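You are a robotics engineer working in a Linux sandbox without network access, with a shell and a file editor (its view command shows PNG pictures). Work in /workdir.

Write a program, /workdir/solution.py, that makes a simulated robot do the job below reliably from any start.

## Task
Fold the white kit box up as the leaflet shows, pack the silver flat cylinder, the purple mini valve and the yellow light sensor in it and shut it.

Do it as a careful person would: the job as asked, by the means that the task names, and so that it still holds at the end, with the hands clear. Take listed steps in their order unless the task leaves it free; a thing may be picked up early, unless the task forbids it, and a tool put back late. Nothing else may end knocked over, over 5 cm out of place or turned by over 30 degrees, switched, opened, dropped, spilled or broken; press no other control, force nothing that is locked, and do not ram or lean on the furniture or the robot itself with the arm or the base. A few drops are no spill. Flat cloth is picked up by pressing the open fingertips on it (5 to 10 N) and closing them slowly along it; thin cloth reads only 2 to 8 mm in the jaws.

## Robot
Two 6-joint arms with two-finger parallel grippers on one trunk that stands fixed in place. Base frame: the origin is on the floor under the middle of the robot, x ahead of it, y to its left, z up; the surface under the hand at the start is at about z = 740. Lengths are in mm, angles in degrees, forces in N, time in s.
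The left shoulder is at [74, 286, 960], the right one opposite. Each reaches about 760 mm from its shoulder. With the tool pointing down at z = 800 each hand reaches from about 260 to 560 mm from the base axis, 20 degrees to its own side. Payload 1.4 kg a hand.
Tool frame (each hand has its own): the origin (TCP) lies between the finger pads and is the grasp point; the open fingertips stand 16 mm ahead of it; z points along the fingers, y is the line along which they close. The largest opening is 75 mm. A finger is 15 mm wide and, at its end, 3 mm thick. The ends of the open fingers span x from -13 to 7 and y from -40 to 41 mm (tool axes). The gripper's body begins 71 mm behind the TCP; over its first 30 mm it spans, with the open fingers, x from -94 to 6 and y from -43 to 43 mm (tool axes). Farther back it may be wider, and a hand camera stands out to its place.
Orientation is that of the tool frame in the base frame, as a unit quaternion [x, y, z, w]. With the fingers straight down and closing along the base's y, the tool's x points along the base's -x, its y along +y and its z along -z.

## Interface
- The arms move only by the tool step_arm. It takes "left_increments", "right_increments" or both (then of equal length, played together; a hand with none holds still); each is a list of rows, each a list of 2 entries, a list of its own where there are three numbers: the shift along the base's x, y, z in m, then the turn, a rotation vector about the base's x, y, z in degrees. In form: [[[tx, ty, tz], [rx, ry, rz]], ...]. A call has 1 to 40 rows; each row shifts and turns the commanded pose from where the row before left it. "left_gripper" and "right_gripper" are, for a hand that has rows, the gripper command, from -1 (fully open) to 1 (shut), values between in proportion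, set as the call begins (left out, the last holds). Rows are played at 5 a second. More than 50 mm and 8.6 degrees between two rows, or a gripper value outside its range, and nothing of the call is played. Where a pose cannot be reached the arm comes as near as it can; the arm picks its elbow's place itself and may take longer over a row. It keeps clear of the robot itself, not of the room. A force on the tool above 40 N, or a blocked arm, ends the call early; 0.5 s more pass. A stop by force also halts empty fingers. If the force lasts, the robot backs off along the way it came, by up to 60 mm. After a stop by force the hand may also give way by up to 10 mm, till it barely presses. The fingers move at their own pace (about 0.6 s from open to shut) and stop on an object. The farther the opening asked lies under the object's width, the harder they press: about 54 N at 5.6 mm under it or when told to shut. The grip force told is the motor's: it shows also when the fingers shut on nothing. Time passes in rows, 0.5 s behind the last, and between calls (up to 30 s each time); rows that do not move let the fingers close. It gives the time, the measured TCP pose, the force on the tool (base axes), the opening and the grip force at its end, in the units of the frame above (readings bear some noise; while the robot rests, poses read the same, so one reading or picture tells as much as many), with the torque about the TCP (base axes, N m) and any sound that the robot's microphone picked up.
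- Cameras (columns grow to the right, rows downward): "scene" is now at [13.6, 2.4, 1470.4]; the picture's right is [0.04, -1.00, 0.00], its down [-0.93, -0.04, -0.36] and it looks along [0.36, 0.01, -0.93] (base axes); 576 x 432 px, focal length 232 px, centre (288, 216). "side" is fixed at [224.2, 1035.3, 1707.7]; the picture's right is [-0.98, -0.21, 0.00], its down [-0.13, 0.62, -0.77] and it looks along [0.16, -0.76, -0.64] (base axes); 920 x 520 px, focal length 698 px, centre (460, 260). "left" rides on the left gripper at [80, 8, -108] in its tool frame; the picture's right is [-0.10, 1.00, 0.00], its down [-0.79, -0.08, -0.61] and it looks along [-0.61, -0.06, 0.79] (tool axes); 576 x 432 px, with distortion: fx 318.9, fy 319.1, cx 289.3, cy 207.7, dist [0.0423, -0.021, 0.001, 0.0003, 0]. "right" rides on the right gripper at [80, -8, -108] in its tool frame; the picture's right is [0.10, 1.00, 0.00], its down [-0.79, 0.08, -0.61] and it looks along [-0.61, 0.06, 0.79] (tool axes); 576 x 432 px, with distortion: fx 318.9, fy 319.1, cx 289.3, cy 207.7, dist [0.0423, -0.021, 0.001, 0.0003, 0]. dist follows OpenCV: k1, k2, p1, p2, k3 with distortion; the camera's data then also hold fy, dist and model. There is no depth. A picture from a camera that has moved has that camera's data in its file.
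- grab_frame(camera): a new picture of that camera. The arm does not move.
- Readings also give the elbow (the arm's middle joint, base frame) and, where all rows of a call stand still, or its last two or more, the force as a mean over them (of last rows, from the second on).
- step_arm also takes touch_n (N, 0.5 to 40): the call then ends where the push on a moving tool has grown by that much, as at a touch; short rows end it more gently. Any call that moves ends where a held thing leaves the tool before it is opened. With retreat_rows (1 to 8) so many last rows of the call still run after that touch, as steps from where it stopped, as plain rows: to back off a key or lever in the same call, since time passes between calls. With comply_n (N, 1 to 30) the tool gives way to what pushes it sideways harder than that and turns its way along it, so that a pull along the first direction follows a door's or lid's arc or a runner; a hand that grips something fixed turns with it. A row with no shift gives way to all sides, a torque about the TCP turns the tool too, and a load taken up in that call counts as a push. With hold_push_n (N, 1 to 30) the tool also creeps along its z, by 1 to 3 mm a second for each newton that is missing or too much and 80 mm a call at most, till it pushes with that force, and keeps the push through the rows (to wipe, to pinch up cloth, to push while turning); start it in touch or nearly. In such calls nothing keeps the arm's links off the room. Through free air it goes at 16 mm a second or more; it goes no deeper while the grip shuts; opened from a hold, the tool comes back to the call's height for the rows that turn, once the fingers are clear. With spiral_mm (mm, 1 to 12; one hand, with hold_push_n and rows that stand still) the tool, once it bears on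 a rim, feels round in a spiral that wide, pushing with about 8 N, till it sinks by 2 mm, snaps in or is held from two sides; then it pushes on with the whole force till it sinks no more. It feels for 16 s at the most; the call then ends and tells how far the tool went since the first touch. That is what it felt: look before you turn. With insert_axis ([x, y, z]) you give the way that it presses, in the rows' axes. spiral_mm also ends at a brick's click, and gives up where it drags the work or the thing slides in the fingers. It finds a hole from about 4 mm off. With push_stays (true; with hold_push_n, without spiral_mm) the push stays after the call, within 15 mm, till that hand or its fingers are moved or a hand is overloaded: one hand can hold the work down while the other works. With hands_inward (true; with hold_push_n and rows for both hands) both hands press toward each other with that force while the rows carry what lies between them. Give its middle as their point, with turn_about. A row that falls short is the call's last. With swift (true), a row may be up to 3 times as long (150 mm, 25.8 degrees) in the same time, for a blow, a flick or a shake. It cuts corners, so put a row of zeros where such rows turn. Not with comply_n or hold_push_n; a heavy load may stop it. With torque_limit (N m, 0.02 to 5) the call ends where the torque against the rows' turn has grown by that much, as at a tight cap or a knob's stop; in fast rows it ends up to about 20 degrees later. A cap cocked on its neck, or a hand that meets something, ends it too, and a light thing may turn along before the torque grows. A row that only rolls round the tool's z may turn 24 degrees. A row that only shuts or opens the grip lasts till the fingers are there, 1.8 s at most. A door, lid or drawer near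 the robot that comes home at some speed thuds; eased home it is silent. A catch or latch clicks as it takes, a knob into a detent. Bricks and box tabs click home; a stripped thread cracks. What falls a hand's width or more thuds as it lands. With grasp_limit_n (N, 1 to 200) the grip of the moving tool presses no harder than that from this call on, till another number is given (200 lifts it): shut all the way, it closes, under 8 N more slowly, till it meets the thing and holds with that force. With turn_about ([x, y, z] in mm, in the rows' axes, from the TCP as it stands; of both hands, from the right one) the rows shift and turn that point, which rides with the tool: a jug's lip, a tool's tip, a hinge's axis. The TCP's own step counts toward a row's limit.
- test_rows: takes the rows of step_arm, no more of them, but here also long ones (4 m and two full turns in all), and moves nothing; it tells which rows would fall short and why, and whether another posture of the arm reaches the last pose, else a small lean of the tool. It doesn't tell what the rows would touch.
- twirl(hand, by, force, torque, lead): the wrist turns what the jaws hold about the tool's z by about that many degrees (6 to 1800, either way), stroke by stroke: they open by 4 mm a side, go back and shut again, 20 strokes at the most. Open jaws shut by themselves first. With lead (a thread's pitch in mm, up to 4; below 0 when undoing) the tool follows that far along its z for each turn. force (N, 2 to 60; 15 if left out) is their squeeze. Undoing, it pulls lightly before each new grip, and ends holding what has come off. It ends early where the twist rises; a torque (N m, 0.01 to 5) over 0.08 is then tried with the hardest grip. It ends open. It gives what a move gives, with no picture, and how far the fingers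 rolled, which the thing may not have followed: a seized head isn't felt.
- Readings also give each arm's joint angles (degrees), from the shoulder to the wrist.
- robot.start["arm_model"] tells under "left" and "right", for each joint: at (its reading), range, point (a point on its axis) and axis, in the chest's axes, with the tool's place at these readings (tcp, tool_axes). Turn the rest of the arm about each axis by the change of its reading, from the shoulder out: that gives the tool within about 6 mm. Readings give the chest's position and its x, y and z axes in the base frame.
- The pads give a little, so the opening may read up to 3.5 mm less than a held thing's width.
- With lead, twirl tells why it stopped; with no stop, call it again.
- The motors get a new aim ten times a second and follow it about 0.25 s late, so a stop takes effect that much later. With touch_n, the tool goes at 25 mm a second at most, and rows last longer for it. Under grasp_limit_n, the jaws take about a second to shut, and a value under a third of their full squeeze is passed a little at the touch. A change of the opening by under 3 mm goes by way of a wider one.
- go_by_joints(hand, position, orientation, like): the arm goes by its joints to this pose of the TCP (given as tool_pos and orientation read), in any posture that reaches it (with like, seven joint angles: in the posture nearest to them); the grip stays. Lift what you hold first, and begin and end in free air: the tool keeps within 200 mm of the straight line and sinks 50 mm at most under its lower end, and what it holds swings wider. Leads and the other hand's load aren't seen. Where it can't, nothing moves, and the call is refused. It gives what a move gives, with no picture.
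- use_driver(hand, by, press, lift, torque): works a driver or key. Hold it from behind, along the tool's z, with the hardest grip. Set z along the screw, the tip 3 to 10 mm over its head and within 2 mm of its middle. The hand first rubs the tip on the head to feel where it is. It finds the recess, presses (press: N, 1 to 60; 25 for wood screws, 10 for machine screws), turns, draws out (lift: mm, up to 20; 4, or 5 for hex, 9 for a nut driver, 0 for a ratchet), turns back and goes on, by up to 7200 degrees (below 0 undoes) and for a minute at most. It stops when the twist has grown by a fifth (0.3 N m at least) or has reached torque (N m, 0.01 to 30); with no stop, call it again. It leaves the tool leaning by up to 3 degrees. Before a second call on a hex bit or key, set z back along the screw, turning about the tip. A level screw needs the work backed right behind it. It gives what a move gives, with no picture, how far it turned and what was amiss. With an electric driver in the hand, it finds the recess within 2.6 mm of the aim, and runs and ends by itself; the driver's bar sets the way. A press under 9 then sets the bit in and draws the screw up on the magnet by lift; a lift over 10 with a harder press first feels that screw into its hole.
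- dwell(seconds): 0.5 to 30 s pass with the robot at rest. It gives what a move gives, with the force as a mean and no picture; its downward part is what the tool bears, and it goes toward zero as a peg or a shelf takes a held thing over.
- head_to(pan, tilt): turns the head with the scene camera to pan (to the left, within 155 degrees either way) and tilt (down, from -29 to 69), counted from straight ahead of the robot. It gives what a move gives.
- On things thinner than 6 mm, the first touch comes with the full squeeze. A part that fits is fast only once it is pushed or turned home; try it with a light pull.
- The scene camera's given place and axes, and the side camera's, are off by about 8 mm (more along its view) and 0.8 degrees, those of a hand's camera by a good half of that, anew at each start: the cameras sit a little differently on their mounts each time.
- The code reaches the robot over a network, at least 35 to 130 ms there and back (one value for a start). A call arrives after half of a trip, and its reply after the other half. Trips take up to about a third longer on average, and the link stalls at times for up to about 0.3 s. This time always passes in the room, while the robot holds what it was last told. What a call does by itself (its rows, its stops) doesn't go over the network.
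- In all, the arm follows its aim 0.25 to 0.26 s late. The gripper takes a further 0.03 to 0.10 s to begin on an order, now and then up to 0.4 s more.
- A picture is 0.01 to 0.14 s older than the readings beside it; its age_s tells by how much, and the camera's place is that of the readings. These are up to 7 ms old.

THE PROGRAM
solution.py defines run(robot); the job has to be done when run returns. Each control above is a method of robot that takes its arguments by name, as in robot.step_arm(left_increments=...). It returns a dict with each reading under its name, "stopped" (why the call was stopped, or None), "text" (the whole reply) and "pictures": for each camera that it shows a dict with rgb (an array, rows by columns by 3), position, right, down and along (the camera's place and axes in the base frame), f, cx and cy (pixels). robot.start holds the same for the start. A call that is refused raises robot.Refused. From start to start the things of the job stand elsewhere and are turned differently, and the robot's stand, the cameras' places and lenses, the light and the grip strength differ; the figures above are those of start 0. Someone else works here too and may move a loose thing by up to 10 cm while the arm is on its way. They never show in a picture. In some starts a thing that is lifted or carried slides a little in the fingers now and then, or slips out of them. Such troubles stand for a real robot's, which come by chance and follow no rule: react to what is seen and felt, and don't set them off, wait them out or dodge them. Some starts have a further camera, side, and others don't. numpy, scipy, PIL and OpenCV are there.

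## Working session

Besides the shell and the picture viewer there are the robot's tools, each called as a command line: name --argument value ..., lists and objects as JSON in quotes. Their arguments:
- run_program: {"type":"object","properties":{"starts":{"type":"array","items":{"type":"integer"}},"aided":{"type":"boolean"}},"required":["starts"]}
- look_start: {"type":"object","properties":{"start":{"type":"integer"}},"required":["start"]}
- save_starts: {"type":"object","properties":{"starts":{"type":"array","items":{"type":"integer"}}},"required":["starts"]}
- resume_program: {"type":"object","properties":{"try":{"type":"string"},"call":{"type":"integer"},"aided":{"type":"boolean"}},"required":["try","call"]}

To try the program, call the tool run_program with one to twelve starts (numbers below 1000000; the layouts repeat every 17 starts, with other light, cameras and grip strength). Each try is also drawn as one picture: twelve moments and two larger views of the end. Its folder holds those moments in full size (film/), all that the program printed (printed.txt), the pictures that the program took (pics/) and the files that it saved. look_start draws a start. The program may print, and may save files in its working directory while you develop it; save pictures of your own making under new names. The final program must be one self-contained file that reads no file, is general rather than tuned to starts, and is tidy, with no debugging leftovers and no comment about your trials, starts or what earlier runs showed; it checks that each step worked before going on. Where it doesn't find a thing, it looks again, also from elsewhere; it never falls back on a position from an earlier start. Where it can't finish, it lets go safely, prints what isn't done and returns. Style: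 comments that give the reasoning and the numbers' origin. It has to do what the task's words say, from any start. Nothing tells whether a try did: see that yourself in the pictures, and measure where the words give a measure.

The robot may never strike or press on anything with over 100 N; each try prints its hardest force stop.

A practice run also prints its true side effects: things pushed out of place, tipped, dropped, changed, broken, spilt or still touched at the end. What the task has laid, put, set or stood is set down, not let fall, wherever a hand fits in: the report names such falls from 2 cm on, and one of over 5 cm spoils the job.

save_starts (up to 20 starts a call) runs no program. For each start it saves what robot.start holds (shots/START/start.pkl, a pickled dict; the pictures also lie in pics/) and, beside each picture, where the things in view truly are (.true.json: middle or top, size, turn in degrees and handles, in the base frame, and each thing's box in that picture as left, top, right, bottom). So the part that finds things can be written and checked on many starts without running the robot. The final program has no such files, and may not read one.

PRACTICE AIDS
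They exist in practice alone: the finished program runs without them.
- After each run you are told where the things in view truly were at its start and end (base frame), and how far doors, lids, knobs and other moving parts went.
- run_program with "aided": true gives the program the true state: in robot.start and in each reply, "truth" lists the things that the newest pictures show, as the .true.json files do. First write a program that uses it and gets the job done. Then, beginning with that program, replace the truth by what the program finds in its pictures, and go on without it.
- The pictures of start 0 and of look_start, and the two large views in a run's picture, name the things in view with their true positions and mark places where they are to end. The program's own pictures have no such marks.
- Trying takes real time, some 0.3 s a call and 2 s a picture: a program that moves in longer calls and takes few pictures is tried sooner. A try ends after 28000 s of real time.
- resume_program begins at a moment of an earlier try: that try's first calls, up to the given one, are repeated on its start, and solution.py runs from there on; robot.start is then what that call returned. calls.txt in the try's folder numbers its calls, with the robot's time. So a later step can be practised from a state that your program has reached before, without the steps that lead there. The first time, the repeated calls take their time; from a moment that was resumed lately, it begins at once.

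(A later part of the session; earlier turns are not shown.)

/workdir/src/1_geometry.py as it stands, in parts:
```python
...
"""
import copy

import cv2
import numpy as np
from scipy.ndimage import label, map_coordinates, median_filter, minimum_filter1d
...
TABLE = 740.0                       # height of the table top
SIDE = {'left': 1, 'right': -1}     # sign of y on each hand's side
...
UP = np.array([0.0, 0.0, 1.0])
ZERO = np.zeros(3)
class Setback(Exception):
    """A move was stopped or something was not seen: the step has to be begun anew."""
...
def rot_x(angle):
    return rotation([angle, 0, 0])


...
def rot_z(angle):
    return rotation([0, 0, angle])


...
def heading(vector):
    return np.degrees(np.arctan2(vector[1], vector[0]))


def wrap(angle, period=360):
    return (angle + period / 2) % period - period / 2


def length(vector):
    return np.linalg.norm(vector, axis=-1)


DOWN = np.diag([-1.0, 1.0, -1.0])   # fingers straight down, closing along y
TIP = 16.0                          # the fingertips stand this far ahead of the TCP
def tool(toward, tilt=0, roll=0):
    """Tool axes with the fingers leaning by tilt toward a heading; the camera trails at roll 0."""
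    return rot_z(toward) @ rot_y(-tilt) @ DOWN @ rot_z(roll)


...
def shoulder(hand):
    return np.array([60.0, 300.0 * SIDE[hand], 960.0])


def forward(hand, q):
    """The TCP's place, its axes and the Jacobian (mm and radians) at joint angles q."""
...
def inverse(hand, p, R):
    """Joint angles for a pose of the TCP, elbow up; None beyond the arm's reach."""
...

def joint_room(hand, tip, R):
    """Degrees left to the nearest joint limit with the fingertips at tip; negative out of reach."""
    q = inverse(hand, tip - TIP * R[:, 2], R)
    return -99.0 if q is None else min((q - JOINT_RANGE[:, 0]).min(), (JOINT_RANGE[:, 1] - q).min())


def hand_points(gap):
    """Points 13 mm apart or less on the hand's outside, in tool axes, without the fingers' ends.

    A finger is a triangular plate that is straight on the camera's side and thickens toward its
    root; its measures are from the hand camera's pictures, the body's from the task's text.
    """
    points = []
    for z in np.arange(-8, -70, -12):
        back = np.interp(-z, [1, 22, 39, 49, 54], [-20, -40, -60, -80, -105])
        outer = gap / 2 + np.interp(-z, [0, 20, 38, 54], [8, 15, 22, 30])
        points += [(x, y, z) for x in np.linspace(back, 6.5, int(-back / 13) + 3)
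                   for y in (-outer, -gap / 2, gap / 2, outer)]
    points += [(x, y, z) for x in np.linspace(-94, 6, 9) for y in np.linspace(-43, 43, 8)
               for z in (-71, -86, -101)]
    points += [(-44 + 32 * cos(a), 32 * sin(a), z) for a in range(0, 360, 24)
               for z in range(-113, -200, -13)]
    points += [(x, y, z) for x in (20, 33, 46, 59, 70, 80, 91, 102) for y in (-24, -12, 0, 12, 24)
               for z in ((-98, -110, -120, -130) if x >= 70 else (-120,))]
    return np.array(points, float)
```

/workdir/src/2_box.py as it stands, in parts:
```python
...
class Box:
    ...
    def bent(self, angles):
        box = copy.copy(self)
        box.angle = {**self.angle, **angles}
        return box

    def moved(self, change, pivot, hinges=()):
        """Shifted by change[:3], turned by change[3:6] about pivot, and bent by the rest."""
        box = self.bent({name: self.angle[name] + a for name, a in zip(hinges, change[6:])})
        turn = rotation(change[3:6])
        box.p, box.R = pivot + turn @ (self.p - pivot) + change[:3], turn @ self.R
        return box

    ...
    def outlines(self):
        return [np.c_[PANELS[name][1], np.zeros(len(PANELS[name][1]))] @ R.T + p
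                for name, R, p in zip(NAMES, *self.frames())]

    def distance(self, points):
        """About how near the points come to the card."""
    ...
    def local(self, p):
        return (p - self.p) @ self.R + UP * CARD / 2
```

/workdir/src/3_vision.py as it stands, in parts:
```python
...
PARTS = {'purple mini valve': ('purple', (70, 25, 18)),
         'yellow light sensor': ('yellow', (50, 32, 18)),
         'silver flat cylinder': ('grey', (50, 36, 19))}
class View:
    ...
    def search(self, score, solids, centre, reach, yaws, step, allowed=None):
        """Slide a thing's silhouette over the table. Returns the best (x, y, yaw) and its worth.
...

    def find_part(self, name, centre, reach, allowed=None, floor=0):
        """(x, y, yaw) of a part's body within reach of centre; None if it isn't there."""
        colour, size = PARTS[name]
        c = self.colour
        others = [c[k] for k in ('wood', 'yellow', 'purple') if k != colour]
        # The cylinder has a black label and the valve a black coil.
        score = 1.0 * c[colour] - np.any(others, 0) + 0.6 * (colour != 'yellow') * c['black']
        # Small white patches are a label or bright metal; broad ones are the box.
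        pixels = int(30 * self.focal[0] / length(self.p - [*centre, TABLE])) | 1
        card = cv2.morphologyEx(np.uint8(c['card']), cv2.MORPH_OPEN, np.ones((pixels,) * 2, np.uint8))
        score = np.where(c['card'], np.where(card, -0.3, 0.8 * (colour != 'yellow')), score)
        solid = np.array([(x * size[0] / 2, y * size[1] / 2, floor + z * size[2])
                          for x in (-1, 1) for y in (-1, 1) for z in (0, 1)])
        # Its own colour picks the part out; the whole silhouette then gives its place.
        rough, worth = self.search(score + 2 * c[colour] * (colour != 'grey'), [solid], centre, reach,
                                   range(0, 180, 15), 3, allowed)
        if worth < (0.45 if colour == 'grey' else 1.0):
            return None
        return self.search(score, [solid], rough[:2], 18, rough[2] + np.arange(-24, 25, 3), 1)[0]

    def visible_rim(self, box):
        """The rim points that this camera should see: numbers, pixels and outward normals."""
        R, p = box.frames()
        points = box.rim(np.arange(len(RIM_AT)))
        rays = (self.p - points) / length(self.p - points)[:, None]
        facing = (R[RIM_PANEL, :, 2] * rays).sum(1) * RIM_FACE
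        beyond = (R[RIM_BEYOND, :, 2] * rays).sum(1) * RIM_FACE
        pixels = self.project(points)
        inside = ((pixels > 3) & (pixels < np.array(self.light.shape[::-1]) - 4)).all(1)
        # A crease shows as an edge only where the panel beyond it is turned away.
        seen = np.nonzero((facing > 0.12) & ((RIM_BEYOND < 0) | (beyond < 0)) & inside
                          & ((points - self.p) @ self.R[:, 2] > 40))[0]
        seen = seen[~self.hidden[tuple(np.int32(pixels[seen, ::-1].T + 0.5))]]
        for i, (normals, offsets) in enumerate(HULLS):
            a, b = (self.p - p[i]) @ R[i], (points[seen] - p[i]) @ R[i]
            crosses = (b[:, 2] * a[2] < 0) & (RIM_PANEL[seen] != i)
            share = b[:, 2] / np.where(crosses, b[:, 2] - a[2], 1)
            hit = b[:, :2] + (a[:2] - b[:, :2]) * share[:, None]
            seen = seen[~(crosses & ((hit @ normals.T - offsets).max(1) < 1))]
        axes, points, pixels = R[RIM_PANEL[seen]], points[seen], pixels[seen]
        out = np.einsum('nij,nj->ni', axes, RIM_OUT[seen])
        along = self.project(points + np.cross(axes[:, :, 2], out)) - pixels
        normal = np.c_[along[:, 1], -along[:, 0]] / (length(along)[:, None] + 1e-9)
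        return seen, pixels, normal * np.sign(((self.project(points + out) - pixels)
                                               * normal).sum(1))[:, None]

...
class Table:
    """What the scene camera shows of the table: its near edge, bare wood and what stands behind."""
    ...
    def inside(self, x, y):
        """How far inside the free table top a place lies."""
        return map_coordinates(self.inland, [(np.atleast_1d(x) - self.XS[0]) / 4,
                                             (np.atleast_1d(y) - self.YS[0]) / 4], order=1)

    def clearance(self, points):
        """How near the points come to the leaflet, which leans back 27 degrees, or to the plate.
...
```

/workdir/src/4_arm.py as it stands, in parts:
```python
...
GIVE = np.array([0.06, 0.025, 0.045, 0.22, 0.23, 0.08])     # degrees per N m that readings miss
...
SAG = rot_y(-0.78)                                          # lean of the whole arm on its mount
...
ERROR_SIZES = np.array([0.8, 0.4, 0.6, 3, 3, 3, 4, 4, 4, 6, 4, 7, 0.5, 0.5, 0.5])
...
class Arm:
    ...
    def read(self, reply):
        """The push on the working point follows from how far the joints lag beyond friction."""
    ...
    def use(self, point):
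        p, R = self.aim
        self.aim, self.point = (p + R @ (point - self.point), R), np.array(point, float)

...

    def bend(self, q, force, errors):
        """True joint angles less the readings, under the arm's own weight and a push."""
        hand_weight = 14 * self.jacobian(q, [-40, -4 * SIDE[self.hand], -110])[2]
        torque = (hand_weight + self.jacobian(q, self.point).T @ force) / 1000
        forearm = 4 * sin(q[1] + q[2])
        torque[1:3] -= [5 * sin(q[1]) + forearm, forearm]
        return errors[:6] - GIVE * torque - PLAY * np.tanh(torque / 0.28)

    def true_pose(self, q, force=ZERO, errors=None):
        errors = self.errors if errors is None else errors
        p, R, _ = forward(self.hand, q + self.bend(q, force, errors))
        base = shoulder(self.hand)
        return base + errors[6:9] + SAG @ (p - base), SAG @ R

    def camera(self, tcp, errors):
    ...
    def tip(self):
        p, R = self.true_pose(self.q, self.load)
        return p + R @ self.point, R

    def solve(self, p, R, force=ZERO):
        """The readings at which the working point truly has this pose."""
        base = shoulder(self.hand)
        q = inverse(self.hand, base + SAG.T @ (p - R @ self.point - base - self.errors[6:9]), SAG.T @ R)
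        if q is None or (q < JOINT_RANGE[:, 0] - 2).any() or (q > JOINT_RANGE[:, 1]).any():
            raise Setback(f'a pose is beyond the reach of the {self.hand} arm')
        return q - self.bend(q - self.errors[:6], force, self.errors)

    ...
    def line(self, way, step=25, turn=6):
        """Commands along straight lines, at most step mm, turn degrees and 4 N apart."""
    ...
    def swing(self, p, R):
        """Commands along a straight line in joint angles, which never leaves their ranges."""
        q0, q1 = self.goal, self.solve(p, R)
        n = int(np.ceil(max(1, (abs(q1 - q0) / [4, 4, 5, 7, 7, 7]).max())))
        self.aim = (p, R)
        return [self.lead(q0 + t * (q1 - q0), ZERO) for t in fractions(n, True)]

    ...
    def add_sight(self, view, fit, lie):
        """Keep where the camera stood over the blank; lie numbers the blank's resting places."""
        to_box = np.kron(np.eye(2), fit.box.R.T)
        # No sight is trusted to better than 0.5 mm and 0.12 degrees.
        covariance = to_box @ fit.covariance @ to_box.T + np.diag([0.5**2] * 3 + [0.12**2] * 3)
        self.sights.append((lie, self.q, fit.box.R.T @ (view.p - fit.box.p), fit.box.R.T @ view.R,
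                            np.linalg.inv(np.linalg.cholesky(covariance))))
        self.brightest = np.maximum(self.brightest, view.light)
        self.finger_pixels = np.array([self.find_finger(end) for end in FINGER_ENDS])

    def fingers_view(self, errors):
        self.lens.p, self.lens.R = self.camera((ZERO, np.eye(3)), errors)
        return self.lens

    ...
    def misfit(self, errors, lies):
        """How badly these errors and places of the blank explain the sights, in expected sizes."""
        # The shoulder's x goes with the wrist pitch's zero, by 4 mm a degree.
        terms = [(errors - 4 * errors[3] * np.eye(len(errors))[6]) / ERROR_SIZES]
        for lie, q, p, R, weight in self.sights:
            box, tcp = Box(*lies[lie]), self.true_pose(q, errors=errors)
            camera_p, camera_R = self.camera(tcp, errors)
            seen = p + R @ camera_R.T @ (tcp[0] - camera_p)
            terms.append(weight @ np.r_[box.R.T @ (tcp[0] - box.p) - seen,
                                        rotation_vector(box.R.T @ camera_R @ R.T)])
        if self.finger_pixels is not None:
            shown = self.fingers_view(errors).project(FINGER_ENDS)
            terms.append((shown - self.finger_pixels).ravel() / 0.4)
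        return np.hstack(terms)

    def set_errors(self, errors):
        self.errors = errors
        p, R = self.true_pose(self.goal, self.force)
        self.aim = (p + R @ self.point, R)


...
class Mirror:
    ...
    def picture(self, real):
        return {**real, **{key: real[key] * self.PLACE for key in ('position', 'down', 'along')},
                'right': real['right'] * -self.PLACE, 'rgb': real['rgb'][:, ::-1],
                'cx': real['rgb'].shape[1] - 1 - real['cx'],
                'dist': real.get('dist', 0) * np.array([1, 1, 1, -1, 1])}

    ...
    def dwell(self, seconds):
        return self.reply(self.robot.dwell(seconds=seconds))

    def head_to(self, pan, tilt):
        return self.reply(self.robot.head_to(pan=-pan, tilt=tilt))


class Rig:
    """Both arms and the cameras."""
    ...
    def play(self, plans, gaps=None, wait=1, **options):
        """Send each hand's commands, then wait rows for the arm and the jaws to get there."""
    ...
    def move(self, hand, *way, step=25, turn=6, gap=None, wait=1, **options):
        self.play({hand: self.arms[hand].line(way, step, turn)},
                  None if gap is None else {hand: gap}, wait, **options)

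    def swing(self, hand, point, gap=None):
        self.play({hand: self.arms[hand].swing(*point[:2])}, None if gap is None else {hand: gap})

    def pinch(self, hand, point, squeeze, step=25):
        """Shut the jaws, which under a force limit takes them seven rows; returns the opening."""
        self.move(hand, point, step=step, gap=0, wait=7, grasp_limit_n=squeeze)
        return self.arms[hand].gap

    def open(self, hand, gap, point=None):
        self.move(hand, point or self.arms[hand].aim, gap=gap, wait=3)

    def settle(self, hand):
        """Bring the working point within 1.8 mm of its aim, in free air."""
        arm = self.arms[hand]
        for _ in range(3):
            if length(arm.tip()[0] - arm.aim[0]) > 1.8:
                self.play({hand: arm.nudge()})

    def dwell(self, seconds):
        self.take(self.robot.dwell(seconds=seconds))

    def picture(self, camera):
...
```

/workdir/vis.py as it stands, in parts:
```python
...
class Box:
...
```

```bash
cd /workdir && python3 - <<'E'
p='src/1_geometry.py'; s=open(p).read()
s=s.replace('''def joint_room(hand, tip, R):
    """Degrees left to the nearest joint limit with the fingertips at tip; negative out of reach."""
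    q = inverse(hand, tip - TIP * R[:, 2], R)
''','''def joint_room(hand, p, R, point=(0, 0, TIP)):
    """Degrees left to the nearest joint limit with that point of the tool at p; < 0 out of reach."""
    q = inverse(hand, p - R @ point, R)
''')
s=s.replace("import copy\n","import copy\nfrom functools import lru_cache\nfrom itertools import product\n").replace("def hand_points(gap):","@lru_cache(maxsize=None)\ndef hand_points(gap):")
open(p,'w').write(s)
p='src/3_vision.py'; s=open(p).read()
a=s.index("    def find_part("); b=s.index("    def visible_rim(")
s=s[:a]+'''    def find_part(self, name, centre, reach, allowed=None, ignore=False):
        """(x, y, yaw) of a part's body within reach of centre; None if it isn't there."""
        colour, size = PARTS[name]
        c = self.colour

        def broad(mask, width):
            pixels = int(width * self.focal[0] / length(self.p - [*centre, TABLE])) | 1
            return cv2.morphologyEx(np.uint8(mask), cv2.MORPH_OPEN, np.ones((pixels,) * 2, np.uint8))

        others = [c[k] for k in ('wood', 'yellow', 'purple') if k != colour]
        score = 1.0 * c[colour] - np.any(others, 0)
        if colour != 'yellow':
            # Small black and white patches are labels, bright metal or the valve's coil. Broad
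            # ones are the robot or the box, and broad grey is card in the shade.
            score = np.where(broad(c['grey'], 55), -0.3, score) + 0.8 * (c['black'] | c['card'])
            score = np.where(broad(c['card'], 30) | broad(c['black'], 34), -0.3, score)
        score = score * np.logical_not(ignore)
        solid = np.array(list(product((-0.5, 0.5), (-0.5, 0.5), (0, 1)))) * size
        # Its own colour picks the part out; the whole silhouette then gives its place.
        rough, worth = self.search(score + 2 * c[colour] * (colour != 'grey'), [solid], centre, reach,
                                   range(0, 180, 15), 3, allowed)
        if worth < (0.5 if colour == 'grey' else 1.0):
            return None
        return self.search(score, [solid], rough[:2], 18, rough[2] + np.arange(-24, 25, 3), 1)[0]

'''+s[b:]
open(p,'w').write(s)
p='src/4_arm.py'; s=open(p).read()
s=s.replace('''    def true_pose(self, q, force=ZERO, errors=None):
        errors = self.errors if errors is None else errors
        p, R, _ = forward(self.hand, q + self.bend(q, force, errors))
        base = shoulder(self.hand)
        return base + errors[6:9] + SAG @ (p - base), SAG @ R
''','''    def bent_pose(self, bent, errors):
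        p, R, _ = forward(self.hand, bent + errors[:6])
        base = shoulder(self.hand)
        return base + errors[6:9] + SAG @ (p - base), SAG @ R

    def true_pose(self, q, force):
        return self.bent_pose(q + self.bend(q, force), self.errors)
''')
s=s.replace("def bend(self, q, force, errors):","def bend(self, q, force):").replace('"""True joint angles less the readings, under the arm\'s own weight and a push."""','"""What the joints give beyond their readings, under the arm\'s own weight and a push."""').replace("return errors[:6] - GIVE","return -GIVE")
s=s.replace("        return q - self.bend(q - self.errors[:6], force, self.errors)","        q = q - self.errors[:6]\n        return q - self.bend(q, force)")
s=s.replace("""        self.sights.append((lie, self.q, fit.box.R.T @ (view.p - fit.box.p), fit.box.R.T @ view.R,
""","""        self.sights.append((lie, self.q + self.bend(self.q, ZERO),
                            fit.box.R.T @ (view.p - fit.box.p), fit.box.R.T @ view.R,
""")
s=s.replace("for lie, q, p, R, weight in self.sights:","for lie, bent, p, R, weight in self.sights:").replace("self.true_pose(q, errors=errors)","self.bent_pose(bent, errors)")
s=s.replace('''    def fingers_view(self, errors):''','''    def finger_mask(self):
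        """The pixels that the open gripper takes up in its own camera's picture."""
        dark = np.uint8(self.brightest < 0.55 * np.percentile(self.brightest, 80))
        return cv2.dilate(dark, np.ones((7, 7), np.uint8)) > 0

    def fingers_view(self, errors):''')
open(p,'w').write(s)
E
cat > src/5_bench.py <<'E'
# ---------------------------------------------------------------------------------------------
# Getting about, looking and calibrating
# ---------------------------------------------------------------------------------------------

# Out to the sides, the hands are clear of the work and of the scene camera's view of it.
PARK = {hand: (np.array([109, 576 * s, 970.0]), tool(80 * s)) for hand, s in SIDE.items()}
# The first head pose shows the whole table; the others are for what is not seen from there.
HEAD_POSES = ((0, 60), (25, 55), (-25, 55), (0, 45), (0, 69))
TABLE_MIDDLE = np.array([450.0, 0.0])


class Bench:
    """The rig with what it knows of the table and the box."""

    def __init__(self, robot):
        self.rig = Rig(robot)
        self.box = self.table = self.head = None
        self.scene_mount = (ZERO, np.eye(3))    # the scene camera's error, in its own axes
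        self.lies, self.rough_lies = [], []     # the blank's places during calibration
        self.pins = {}                          # hand: where it presses the box down

    def at(self, point, R=DOWN, force=ZERO):
        return self.box.at(point, R, force)

    def where(self, hand):
        """The working point, in the box's axes."""
        return self.box.local(self.rig.arms[hand].tip()[0])

    def room(self, hand, p, R, gap=75):
        """How freely the hand stands with its fingertips at p: the least of the degrees left to
        its joints and half the millimetres to the table, the leaflet, the plate and the box."""
        room = joint_room(hand, p, R)
        if room < 0:
            return room
        points = hand_points(gap) @ R.T + p - TIP * R[:, 2]
        clear = min(self.table.clearance(points), points[:, 2].min() - TABLE + 8,
                    self.box.distance(points) + 8)
        return min(room, clear / 2)

    def overhead(self, hand, p, R, height):
        """The pose lifted to a height, and drawn toward the shoulder if it is out of reach there."""
        inward = rot_z(heading(shoulder(hand) - p))[:, 0]
        for share, back in product((1, 0.75, 0.5), range(0, 240, 20)):
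            lifted = np.r_[p[:2], max(p[2], TABLE + share * height)] + back * inward
            if joint_room(hand, lifted, R, self.rig.arms[hand].point) > 3:
                return lifted, R
        return p, R

    def lift_off(self, hand, height):
        """Commands that take off any push and then go up."""
        arm = self.rig.arms[hand]
        self.pins.pop(hand, None)
        p, R = arm.aim
        if p[2] > TABLE + height - 2 and not arm.force.any():
            return []
        return arm.line([(p, R), self.overhead(hand, p, R, min(height, p[2] - TABLE + 40)),
                         self.overhead(hand, p, R, height)])

    def rise(self, hand, height=90):
        commands = self.lift_off(hand, height)
        if commands:
            self.rig.play({hand: commands})

    def travel(self, hand, point, gap=None, height=90):
        """Go up to a safe height, swing across, and come down to the point."""
        arm = self.rig.arms[hand]
        self.rise(hand, height)
        above = self.overhead(hand, *point[:2], height)
        commands = arm.swing(*above)
        if length(above[0] - point[0]) > 1:
            commands += arm.line([point])
        self.rig.play({hand: commands}, None if gap is None else {hand: gap})

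    def safe_height(self):
        """40 mm over the highest card."""
        top = max(outline[:, 2].max() for outline in self.box.outlines()) if self.box else TABLE
        return max(130, top - TABLE + 40)

    def park(self, *hands):
        for hand in hands or SIDE:
            arm = self.rig.arms[hand]
            arm.use([0, 0, TIP])
            if length(arm.aim[0] - PARK[hand][0]) > 40:
                self.travel(hand, PARK[hand], 75, self.safe_height())

    def pin(self, hand, u, v, R, push, z=0):
        """Hold the box down with the shut fingers, on card that lies z above the table."""
        if self.pins.get(hand) == (u, v):
            return
        self.rise(hand)
        self.rig.arms[hand].use([2, 0, TIP])
        self.travel(hand, self.at([u, v, 90], R), 0)
        self.rig.move(hand, self.at([u, v, z + 14], R))
        self.rig.settle(hand)
        self.rig.move(hand, self.at([u, v, z + 2], R), self.at([u, v, z + 3], R, -push * UP), step=4)
        self.pins[hand] = (u, v)

    def scene(self, head=HEAD_POSES[0]):
        if head != self.head:
            self.rig.robot.head_to(pan=head[0], tilt=head[1])
            self.rig.dwell(0.5)
            self.head = head
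        view = self.rig.picture('scene')
        view.p, view.R = view.p + view.R @ self.scene_mount[0], view.R @ self.scene_mount[1]
        view.pivot = view.p if self.box is None else self.box.p
        return view

    def find_blank(self):
        """Find the flat blank anywhere on the table, and the table round it."""
        self.park()
        for head in HEAD_POSES:
            view = self.scene(head)
            box = view.find_box(None, TABLE_MIDDLE, 400, range(0, 360, 4))
            if box:
                self.box, self.table = box, Table(view, box)
                return
        raise Setback('the blank is not in sight')

    def find_box(self):
        """Find the box again, bent as it was last seen, after it has been moved."""
        self.park()
        x, y, yaw = self.box.place
        for head, reach, turn in zip(HEAD_POSES, (150, 300, 300, 300, 300), (45, 180, 180, 180, 180)):
            box = self.scene(head).find_box(self.box.angle, np.array([x, y]), reach,
                                            yaw + np.arange(-turn, turn, 3))
            if box:
                self.box = box
                return
        raise Setback('the box is not in sight')

    def look(self, camera, *guesses):
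        """Correct the box's place from a picture, and measure the hinges named in the guesses.

        A fit only finds edges near its start, so there is a guess for each likely outcome.
        """
        view = self.scene() if camera == 'scene' else self.rig.picture(camera)
        hinges = sorted({name for guess in guesses for name in guess})
        reaches = (5, 3, 2, 2) if camera == 'scene' else (14, 8, 5, 3)
        fit = max((view.fit(self.box.bent(guess), reaches, [6, 6, 1.5, 0.3, 0.3, 2] + [8] * len(hinges),
                            hinges) for guess in guesses or [{}]), key=lambda each: each.support)
        if len(fit.hits) < 40 or fit.share < 0.3:
            raise Setback('the box is not where it was')
        self.box = Box(*fit.box.place, fit.box.angle)
        return self.box.angle

    def first_sights(self, hand):
        """Poses from which the hand's camera sees the blank's middle, wherever it lies."""
        middle = self.at([0, 70 + 50 * SIDE[hand], 0])[0]
        toward = heading(middle - shoulder(hand))
        poses = []
        for turn, roll in ((0, 0), (-35, 0), (35, 0), (0, 60), (0, -60), (-18, 30), (18, -30)):
            # The fingers leave the camera's view free round this line of the tool.
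            options = [(middle - R @ [-30, 0, 150], R)
                       for R in (tool(toward + turn, tilt, roll) for tilt in (8, 16, 24, 32, 40))]
            poses += [pose for pose in options if self.room(hand, *pose) > 12][:1]
        return poses[:4]

    def working_sights(self, hand):
        """Poses round the blank with the wrist turned as it will be in the folding."""
        s = SIDE[hand]
        poses = [(self.box.p + [u, 70 + s * v, z], R) for u, v, z, R in (
            (-40, 150, 190, tool(-40 * s, 5)), (60, 160, 110, tool(-90 * s, 20)),
            (-110, 150, 100, tool(-90 * s, 20)), (-60, 230, 80, rot_x(-45 * s) @ DOWN),
            (60, 200, 70, rot_x(-35 * s) @ DOWN), (-60, 60, 90, rot_x(-20 * s) @ DOWN),
            (0, 40, 110, tool(-45 * s, 25, 60 * s)), (-40, 170, 70, tool(-30 * s, -5)))]
        return [pose for pose in poses if self.room(hand, *pose) > 4]

    def calibrate(self, poses):
        """Fit both arms' errors, the blank's place and the scene camera to sights of the blank."""
        self.lies.append(self.box.place)
        self.rough_lies.append(self.box.place)
        for hand in ('right', 'left'):
            arm, planned, good = self.rig.arms[hand], poses(hand), 0
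            for pose in planned:
                self.travel(hand, pose, 75, 70)
                view = self.rig.picture(hand)
                # Before its first sight the wrist may be 6 degrees off, too far for one fit.
                turns = [(0, 0)] + [(4, 0), (-4, 0), (0, 4), (0, -4)] * (good == 0)
                fit = max((view.fit(self.box.moved(np.r_[ZERO, turn, 0], view.pivot),
                                    (30, 20, 14, 10, 6, 4, 3), [20, 20, 20, 5, 5, 5]) for turn in turns),
                          key=lambda each: len(each.hits))
                if len(fit.hits) > 70 and fit.share > 0.55:
                    arm.add_sight(view, fit, len(self.lies) - 1)
                    self.adjust()
                    good += 1
            self.park(hand)
            if good < max(2, len(planned) / 2):
                raise Setback(f"the {hand} hand's camera does not make out the blank")
        view = self.scene()
        view.pivot = view.p
        fit = view.fit(self.box, (14, 9, 5, 3, 2), [8, 8, 12, 0.8, 0.8, 0.8])
        if fit.share < 0.6:
            raise Setback('the blank has moved')
        turn = self.box.R @ fit.box.R.T
        p, R = self.box.p + turn @ (view.p - fit.box.p), turn @ view.R
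        shift, axes = self.scene_mount
        self.scene_mount = (shift + axes @ view.R.T @ (p - view.p), axes @ view.R.T @ R)
        view.p, view.R = p, R
        self.table = Table(view, self.box)
        return True

    def adjust(self):
        arms, n = list(self.rig.arms.values()), len(ERROR_SIZES)

        def misfit(z):
            lies = z[2 * n:].reshape(-1, 3)
            # The scene camera puts the blank within about 12 mm and 1.5 degrees.
            return np.hstack([arm.misfit(errors, lies) for arm, errors in zip(arms, (z[:n], z[n:2 * n]))]
                             + [((lies - self.rough_lies) / [12, 12, 1.5]).ravel()])

        z = least_squares(misfit, np.hstack([arm.errors for arm in arms] + self.lies),
                          loss='soft_l1', f_scale=2, max_nfev=6).x
        for arm, errors in zip(arms, (z[:n], z[n:2 * n])):
            arm.set_errors(errors)
        self.lies = list(z[2 * n:].reshape(-1, 3))
        self.box = Box(*self.lies[-1])

    def slide_spot(self, hand, path):
        """Where and how the hand can best press on the blank all along its path."""
        def poses(u, v, tilt, roll):
            spots = [box.at([u, v, CARD])[0] for box in (path[0], path[len(path) // 2], path[-1])]
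            return [(p, tool(heading(p - shoulder(hand)), tilt, roll)) for p in spots]

        def merit(option):
            return min(min(self.room(hand, p + 8 * UP, R, 0), joint_room(hand, p + 60 * UP, R),
                           self.table.inside(*p[:2])[0] / 2, 12) for p, R in poses(*option))

        along = (200, 160) if hand == 'left' else (-20, -55)
        return max(product((0, -50, 50), along, (10, 20, 30, 40), (0, 70, -70)), key=merit)

    def slide(self, goal):
        """Slide the open blank to goal under both hands' shut fingers, which grip it better than
        the table does. Returns whether it lies there."""
        if self.lies_at(goal):
            return True
        start, arms = self.box.place, self.rig.arms
        way = np.r_[goal[:2] - start[:2], wrap(goal[2] - start[2])]
        count = int(length(way * [1, 1, 4]) / 15) + 3
        path = [Box(*(start + t * way)) for t in np.linspace(0, 1, count)]
        ways = {}
        for hand in SIDE:
            u, v, tilt, roll = self.slide_spot(hand, path)

            def axes(p):
                return tool(heading(p - shoulder(hand)), tilt, roll)

            self.pin(hand, u, v, self.box.R.T @ axes(self.at([u, v, 0])[0]), 8)
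            spots = [box.at([*self.where(hand)[:2], CARD])[0] for box in path]
            # The table drags with about 3 N, which would leave a soft arm 20 mm behind.
            ways[hand] = [(p, axes(p), 3 * (p - last) / max(length(p - last), 3) - 8 * UP)
                          for last, p in zip(spots, spots[1:])]
        self.rig.play({hand: arms[hand].line(ways[hand], 15) for hand in SIDE})
        for _ in range(4):
            lags = {hand: (arm.aim[0] - arm.tip()[0]) * [1, 1, 0] for hand, arm in arms.items()}
            if max(map(length, lags.values())) < 3:
                break
            self.rig.play({hand: arm.line([(*arm.aim, arm.force + np.clip(0.15 * lags[hand], -2, 2))])
                           for hand, arm in arms.items()})
        self.rig.play({hand: arm.line([(arm.tip()[0], arm.aim[1], -8 * UP)])
                       for hand, arm in arms.items()})
        self.box = Box(*goal, self.box.angle)
        for hand in SIDE:
            self.rise(hand)
        self.find_box()
        return self.lies_at(goal)

    def lies_at(self, goal, within=7):
        x, y, yaw = self.box.place - goal
        return abs(x) < within and abs(y) < 2 * within and abs(wrap(yaw)) < within / 3


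E
cat > src/6_parts.py <<'E'
# ---------------------------------------------------------------------------------------------
# The three parts
# ---------------------------------------------------------------------------------------------

GRIP_HEIGHT = 4.5               # fingertips over the table in a grasp: just clear of any card
TILTS = (0, 10, -10, 20, -20, 30, 38)   # leans about the closing axis, which keep the pads flat
SLOTS = (44, -44, 0)            # u of the parts in the box: each leaves a finger's room beside it


class Packer(Bench):
    """Finds, grasps and sets down the parts."""

    def __init__(self, robot):
        super().__init__(robot)
        self.work_place = self.lid_place = None
        self.slots = {}         # part: its slot in the box
        self.held = None        # hand, part, tilt, the place it came from and the opening

    def in_tray(self, place, margin=0):
        u, v, _ = self.box.local(np.r_[place[:2], TABLE])
        return abs(u) < 90 - margin and abs(v + 0.5) < 77 - margin

    def locate(self, name, view=None):
        """A part's (x, y, yaw). Shade on the card can pass for metal, so bare table comes first."""
        def on_table(x, y):
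            return self.table.inside(x, y) > 5

        def off_box(x, y):
            u, v, _ = np.moveaxis(self.box.local(np.dstack([x, y, 0 * x])), 2, 0)
            return on_table(x, y) & ((abs(u) > 125) | (v < -115) | (v > 300))

        if view is None:
            self.park()
        for head in HEAD_POSES:
            if view is None or head != HEAD_POSES[0]:
                view = self.scene(head)
            for allowed in (off_box, on_table):
                place = view.find_part(name, TABLE_MIDDLE, 750, allowed)
                if place is not None:
                    return place
        raise Setback(f'the {name} is not in sight')

    def spy(self, hand, name, near, reach):
        """The part's place as the hand's camera sees it."""
        place = self.rig.picture(hand).find_part(name, near[:2], reach,
                                                 ignore=self.rig.arms[hand].finger_mask())
        if place is None:
            raise Setback(f'the {name} is not where it was')
        return place

    def grips(self, hand, name, place, spare):
        """(room, tilt, R) of each way to have the fingers round a part, spare mm wider than it."""
        p, gap = np.r_[place[:2], TABLE + GRIP_HEIGHT + CARD * self.in_tray(place)], PARTS[name][1][1] + spare
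        options = []
        for tilt, turn in product(TILTS, (0, 180)):
            R = tool(place[2] + turn, tilt)
            room = min(self.room(hand, p + z * UP, R, gap) for z in (0, 25, 50))
            if room > 3:
                options.append((min(room, 10), tilt, R))
        return options

    def drops(self, hand, name):
        """(room, tilt, R, place) of each way to set a part into a free slot of the box."""
        free = [u for u in SLOTS if u not in [at for part, at in self.slots.items() if part != name]]
        places = [np.r_[self.at([u, v, 0])[0][:2], self.box.place[2] + 90]
                  for u in free for v in (0, 15 * SIDE[hand])]
        return [(*grip, place) for place in places for grip in self.grips(hand, name, place, 8)]

    def pull_in(self, hand, name, place):
        """Draw a part that is too far for a grasp 70 mm nearer, under the shut fingers."""
        toward = heading(place[:2] - shoulder(hand)[:2])
        R = max((tool(toward, tilt) for tilt in (20, 30, 40, 50)),
                key=lambda R: min(self.room(hand, np.r_[place[:2], TABLE + 20], R), 10))
        self.travel(hand, (np.r_[place[:2], TABLE + 20] - 60 * R[:, 2], R), 75, self.safe_height())
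        top = np.r_[self.spy(hand, name, place, 110)[:2], TABLE + PARTS[name][1][2]]
        self.rig.move(hand, (top + 15 * UP, R), gap=0, wait=3)
        self.rig.settle(hand)
        self.rig.move(hand, (top, R), (top, R, -5 * UP), step=4)
        inward = -rot_z(toward)[:, 0]
        self.rig.move(hand, (top + 70 * inward, R, 2 * inward - 5 * UP), step=10)
        self.rig.move(hand, (self.rig.arms[hand].tip()[0], R))
        self.rise(hand)

    def pick(self, hand, name, place, merit):
        """Grasp the part, in the way that merit(room, tilt) likes best. It is looked at again from
        each new pose over it, since someone may have moved it."""
        arm, width = self.rig.arms[hand], PARTS[name][1][1]
        arm.use([0, 0, TIP])
        height, steady = self.safe_height(), False
        for _ in range(5):
            spare = 12 if self.in_tray(place) else 24
            options = self.grips(hand, name, place, spare)
            if not options:
                self.pull_in(hand, name, place)
                return False
            _, tilt, R = max(options, key=lambda option: merit(*option[:2])
                             + np.trace(option[2].T @ arm.aim[1]) * (height < 100))
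            p = np.r_[place[:2], TABLE + CARD * self.in_tray(place)]
            if steady and np.trace(R.T @ arm.aim[1]) > 2.85:      # within 22 degrees
                break
            self.travel(hand, (p + 55 * UP - tilt * rot_z(heading(-R[:, 0]))[:, 0], R), 75, height)
            seen = self.spy(hand, name, place, 110)
            steady = length(seen[:2] - place[:2]) < 15 and abs(wrap(seen[2] - place[2], 180)) < 12
            place, height = seen, 55 + 35 * self.in_tray(seen)
        else:
            raise Setback(f'the {name} does not show a steady place')
        self.rig.move(hand, (p + 32 * UP, R), gap=width + spare)
        self.rig.settle(hand)
        self.rig.move(hand, (p, R), (p, R, -3 * UP), step=6)
        floor = arm.tip()[0][2]
        if floor > p[2] + 10:
            raise Setback(f'a finger has landed on the {name}')
        grip = np.r_[p[:2], floor + GRIP_HEIGHT]
        self.rig.move(hand, (grip, R))
        gap = self.rig.pinch(hand, (grip, R), 45)
        if gap < 12:
            raise Setback(f'the jaws missed the {name}')
        self.held = (hand, name, tilt, (grip, R), gap)
        self.rig.move(hand, (grip + 20 * UP, R), step=8)
        return True

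    def put(self, p, R, height):
        """Carry the held part at that height and set it down, the fingertips ending at p."""
        hand, name, _, _, gap = self.held
        arm = self.rig.arms[hand]
        self.travel(hand, (p + 50 * UP, R), height=height)
        self.rig.move(hand, (p + 28 * UP, R))
        self.rig.settle(hand)
        if arm.gap < 12:
            raise Setback(f'the {name} has slipped out')
        # The push brings it flat on the floor even if it has slid or swung in the fingers.
        self.rig.move(hand, (p, R), (p, R, -3 * UP), step=6)
        self.held = None
        self.rig.open(hand, gap + 10, (np.r_[p[:2], max(p[2], arm.tip()[0][2])], R))
        self.rig.move(hand, self.overhead(hand, p, R, 30), self.overhead(hand, p, R, 60), step=15)

    def in_the_way(self, place, margin=0):
        """Whether a part there would be met by the blank as it slides, or by the low hands."""
        p = np.r_[place[:2], TABLE]
        for where, (wide, front, back) in ((self.work_place, (175, -235, 345)),
                                           (self.lid_place, (125, -130, 430))):
            u, v, _ = Box(*where).local(p)
            if np.hypot(max(abs(u) - wide, 0), max(front - v, v - back, 0)) < 40 + margin:
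                return True
        way = self.work_place - self.box.place
        return any(Box(*(self.box.place + t * way), self.box.angle).distance(p[None]) < 38 + 25 * t + margin
                   for t in np.linspace(0.1, 1, 10) if not self.tray_done())

    def tray_done(self):
        return self.box.angle['inner'] > 80

    def set_aside(self, name, place, others):
        """Move a part to the nearest bare place that is out of the way and easy to reach."""
        hand = self.nearer_hand(place)
        if not self.pick(hand, name, place, lambda room, tilt: room - abs(tilt) / 5):
            return
        tilt, origin = self.held[2], self.held[3][0]
        spots = [np.array([x, y * SIDE[hand]]) for x in range(200, 540, 20) for y in range(260, 640, 20)]
        for spot in sorted(spots, key=lambda spot: length(spot - origin[:2])):
            radial = spot - shoulder(hand)[:2]
            if (250 < length(radial) < 420 and self.table.inside(*spot)[0] > 45
                    and all(length(spot - other[:2]) > 90 for other in others)
                    and not self.in_the_way(spot, 15)):
                # Lying along the arm's reach, it can later be grasped at any lean.
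                p, R = np.r_[spot, TABLE + GRIP_HEIGHT], tool(heading(radial), tilt)
                if min(self.room(hand, p + z * UP, R) for z in (0, 55)) > 6:
                    return self.put(p, R, 50 if self.safe_height() < 140 else self.safe_height())
        raise Setback(f'there is no free place for the {name}')

    @staticmethod
    def nearer_hand(place):
        return 'left' if place[1] > 0 else 'right'

    def clear_the_way(self):
        """Set one part aside that lies in the way. Returns whether there was none."""
        self.park()
        view = self.scene()
        places = {name: self.locate(name, view) for name in PARTS}
        for name, place in places.items():
            if self.in_the_way(place):
                self.set_aside(name, place, [p for other, p in places.items() if other != name])
                return False
        return True

    def pack(self, name):
        """Returns whether the part is seen to lie in the box."""
        place = self.locate(name)
        hand = self.nearer_hand(place)
        drops = self.drops(hand, name)

        def suits(drop, tilt):
            # The left hand reaches the far slot worst, so the right hand fills that one first.
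            far = self.box.local(np.r_[drop[3][:2], TABLE])[0] * (hand == 'right')
            return drop[0] - abs(drop[1] - tilt) / 3 + far / 20

        def best(tilt):
            # Set down within 12 degrees of its lean in the grasp, a part lies flat to 7 mm.
            near = [drop for drop in drops if abs(drop[1] - tilt) <= 12]
            return max(near, key=lambda drop: suits(drop, tilt), default=None)

        def merit(room, tilt):
            return -99 if best(tilt) is None else room + suits(best(tilt), tilt) - abs(tilt) / 10

        if max((merit(*grip[:2]) for grip in self.grips(hand, name, place, 24)), default=0) < -90:
            self.set_aside(name, place, [self.locate(other) for other in PARTS
                                         if other != name and other not in self.slots])
            return False
        if not self.pick(hand, name, place, merit):
            return False
        if best(self.held[2]) is None:
            raise Setback(f'the {name} is held at a lean that does not suit the box')
        _, _, R, slot = best(self.held[2])
        # The right hand comes in over the front wall, the left one over the raised lid.
        self.put(np.r_[slot[:2], TABLE + CARD + GRIP_HEIGHT], R,
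                 90 if hand == 'right' else self.safe_height())
        self.rig.move(hand, self.overhead(hand, *self.rig.arms[hand].aim, 85))
        self.rig.open(hand, 75)
        if not self.in_tray(self.spy(hand, name, slot, 40), 18):
            return False
        self.slots[name] = min(SLOTS, key=lambda u: abs(u - self.box.local(np.r_[slot[:2], TABLE])[0]))
        return True


E
```

```text
(no output)
```

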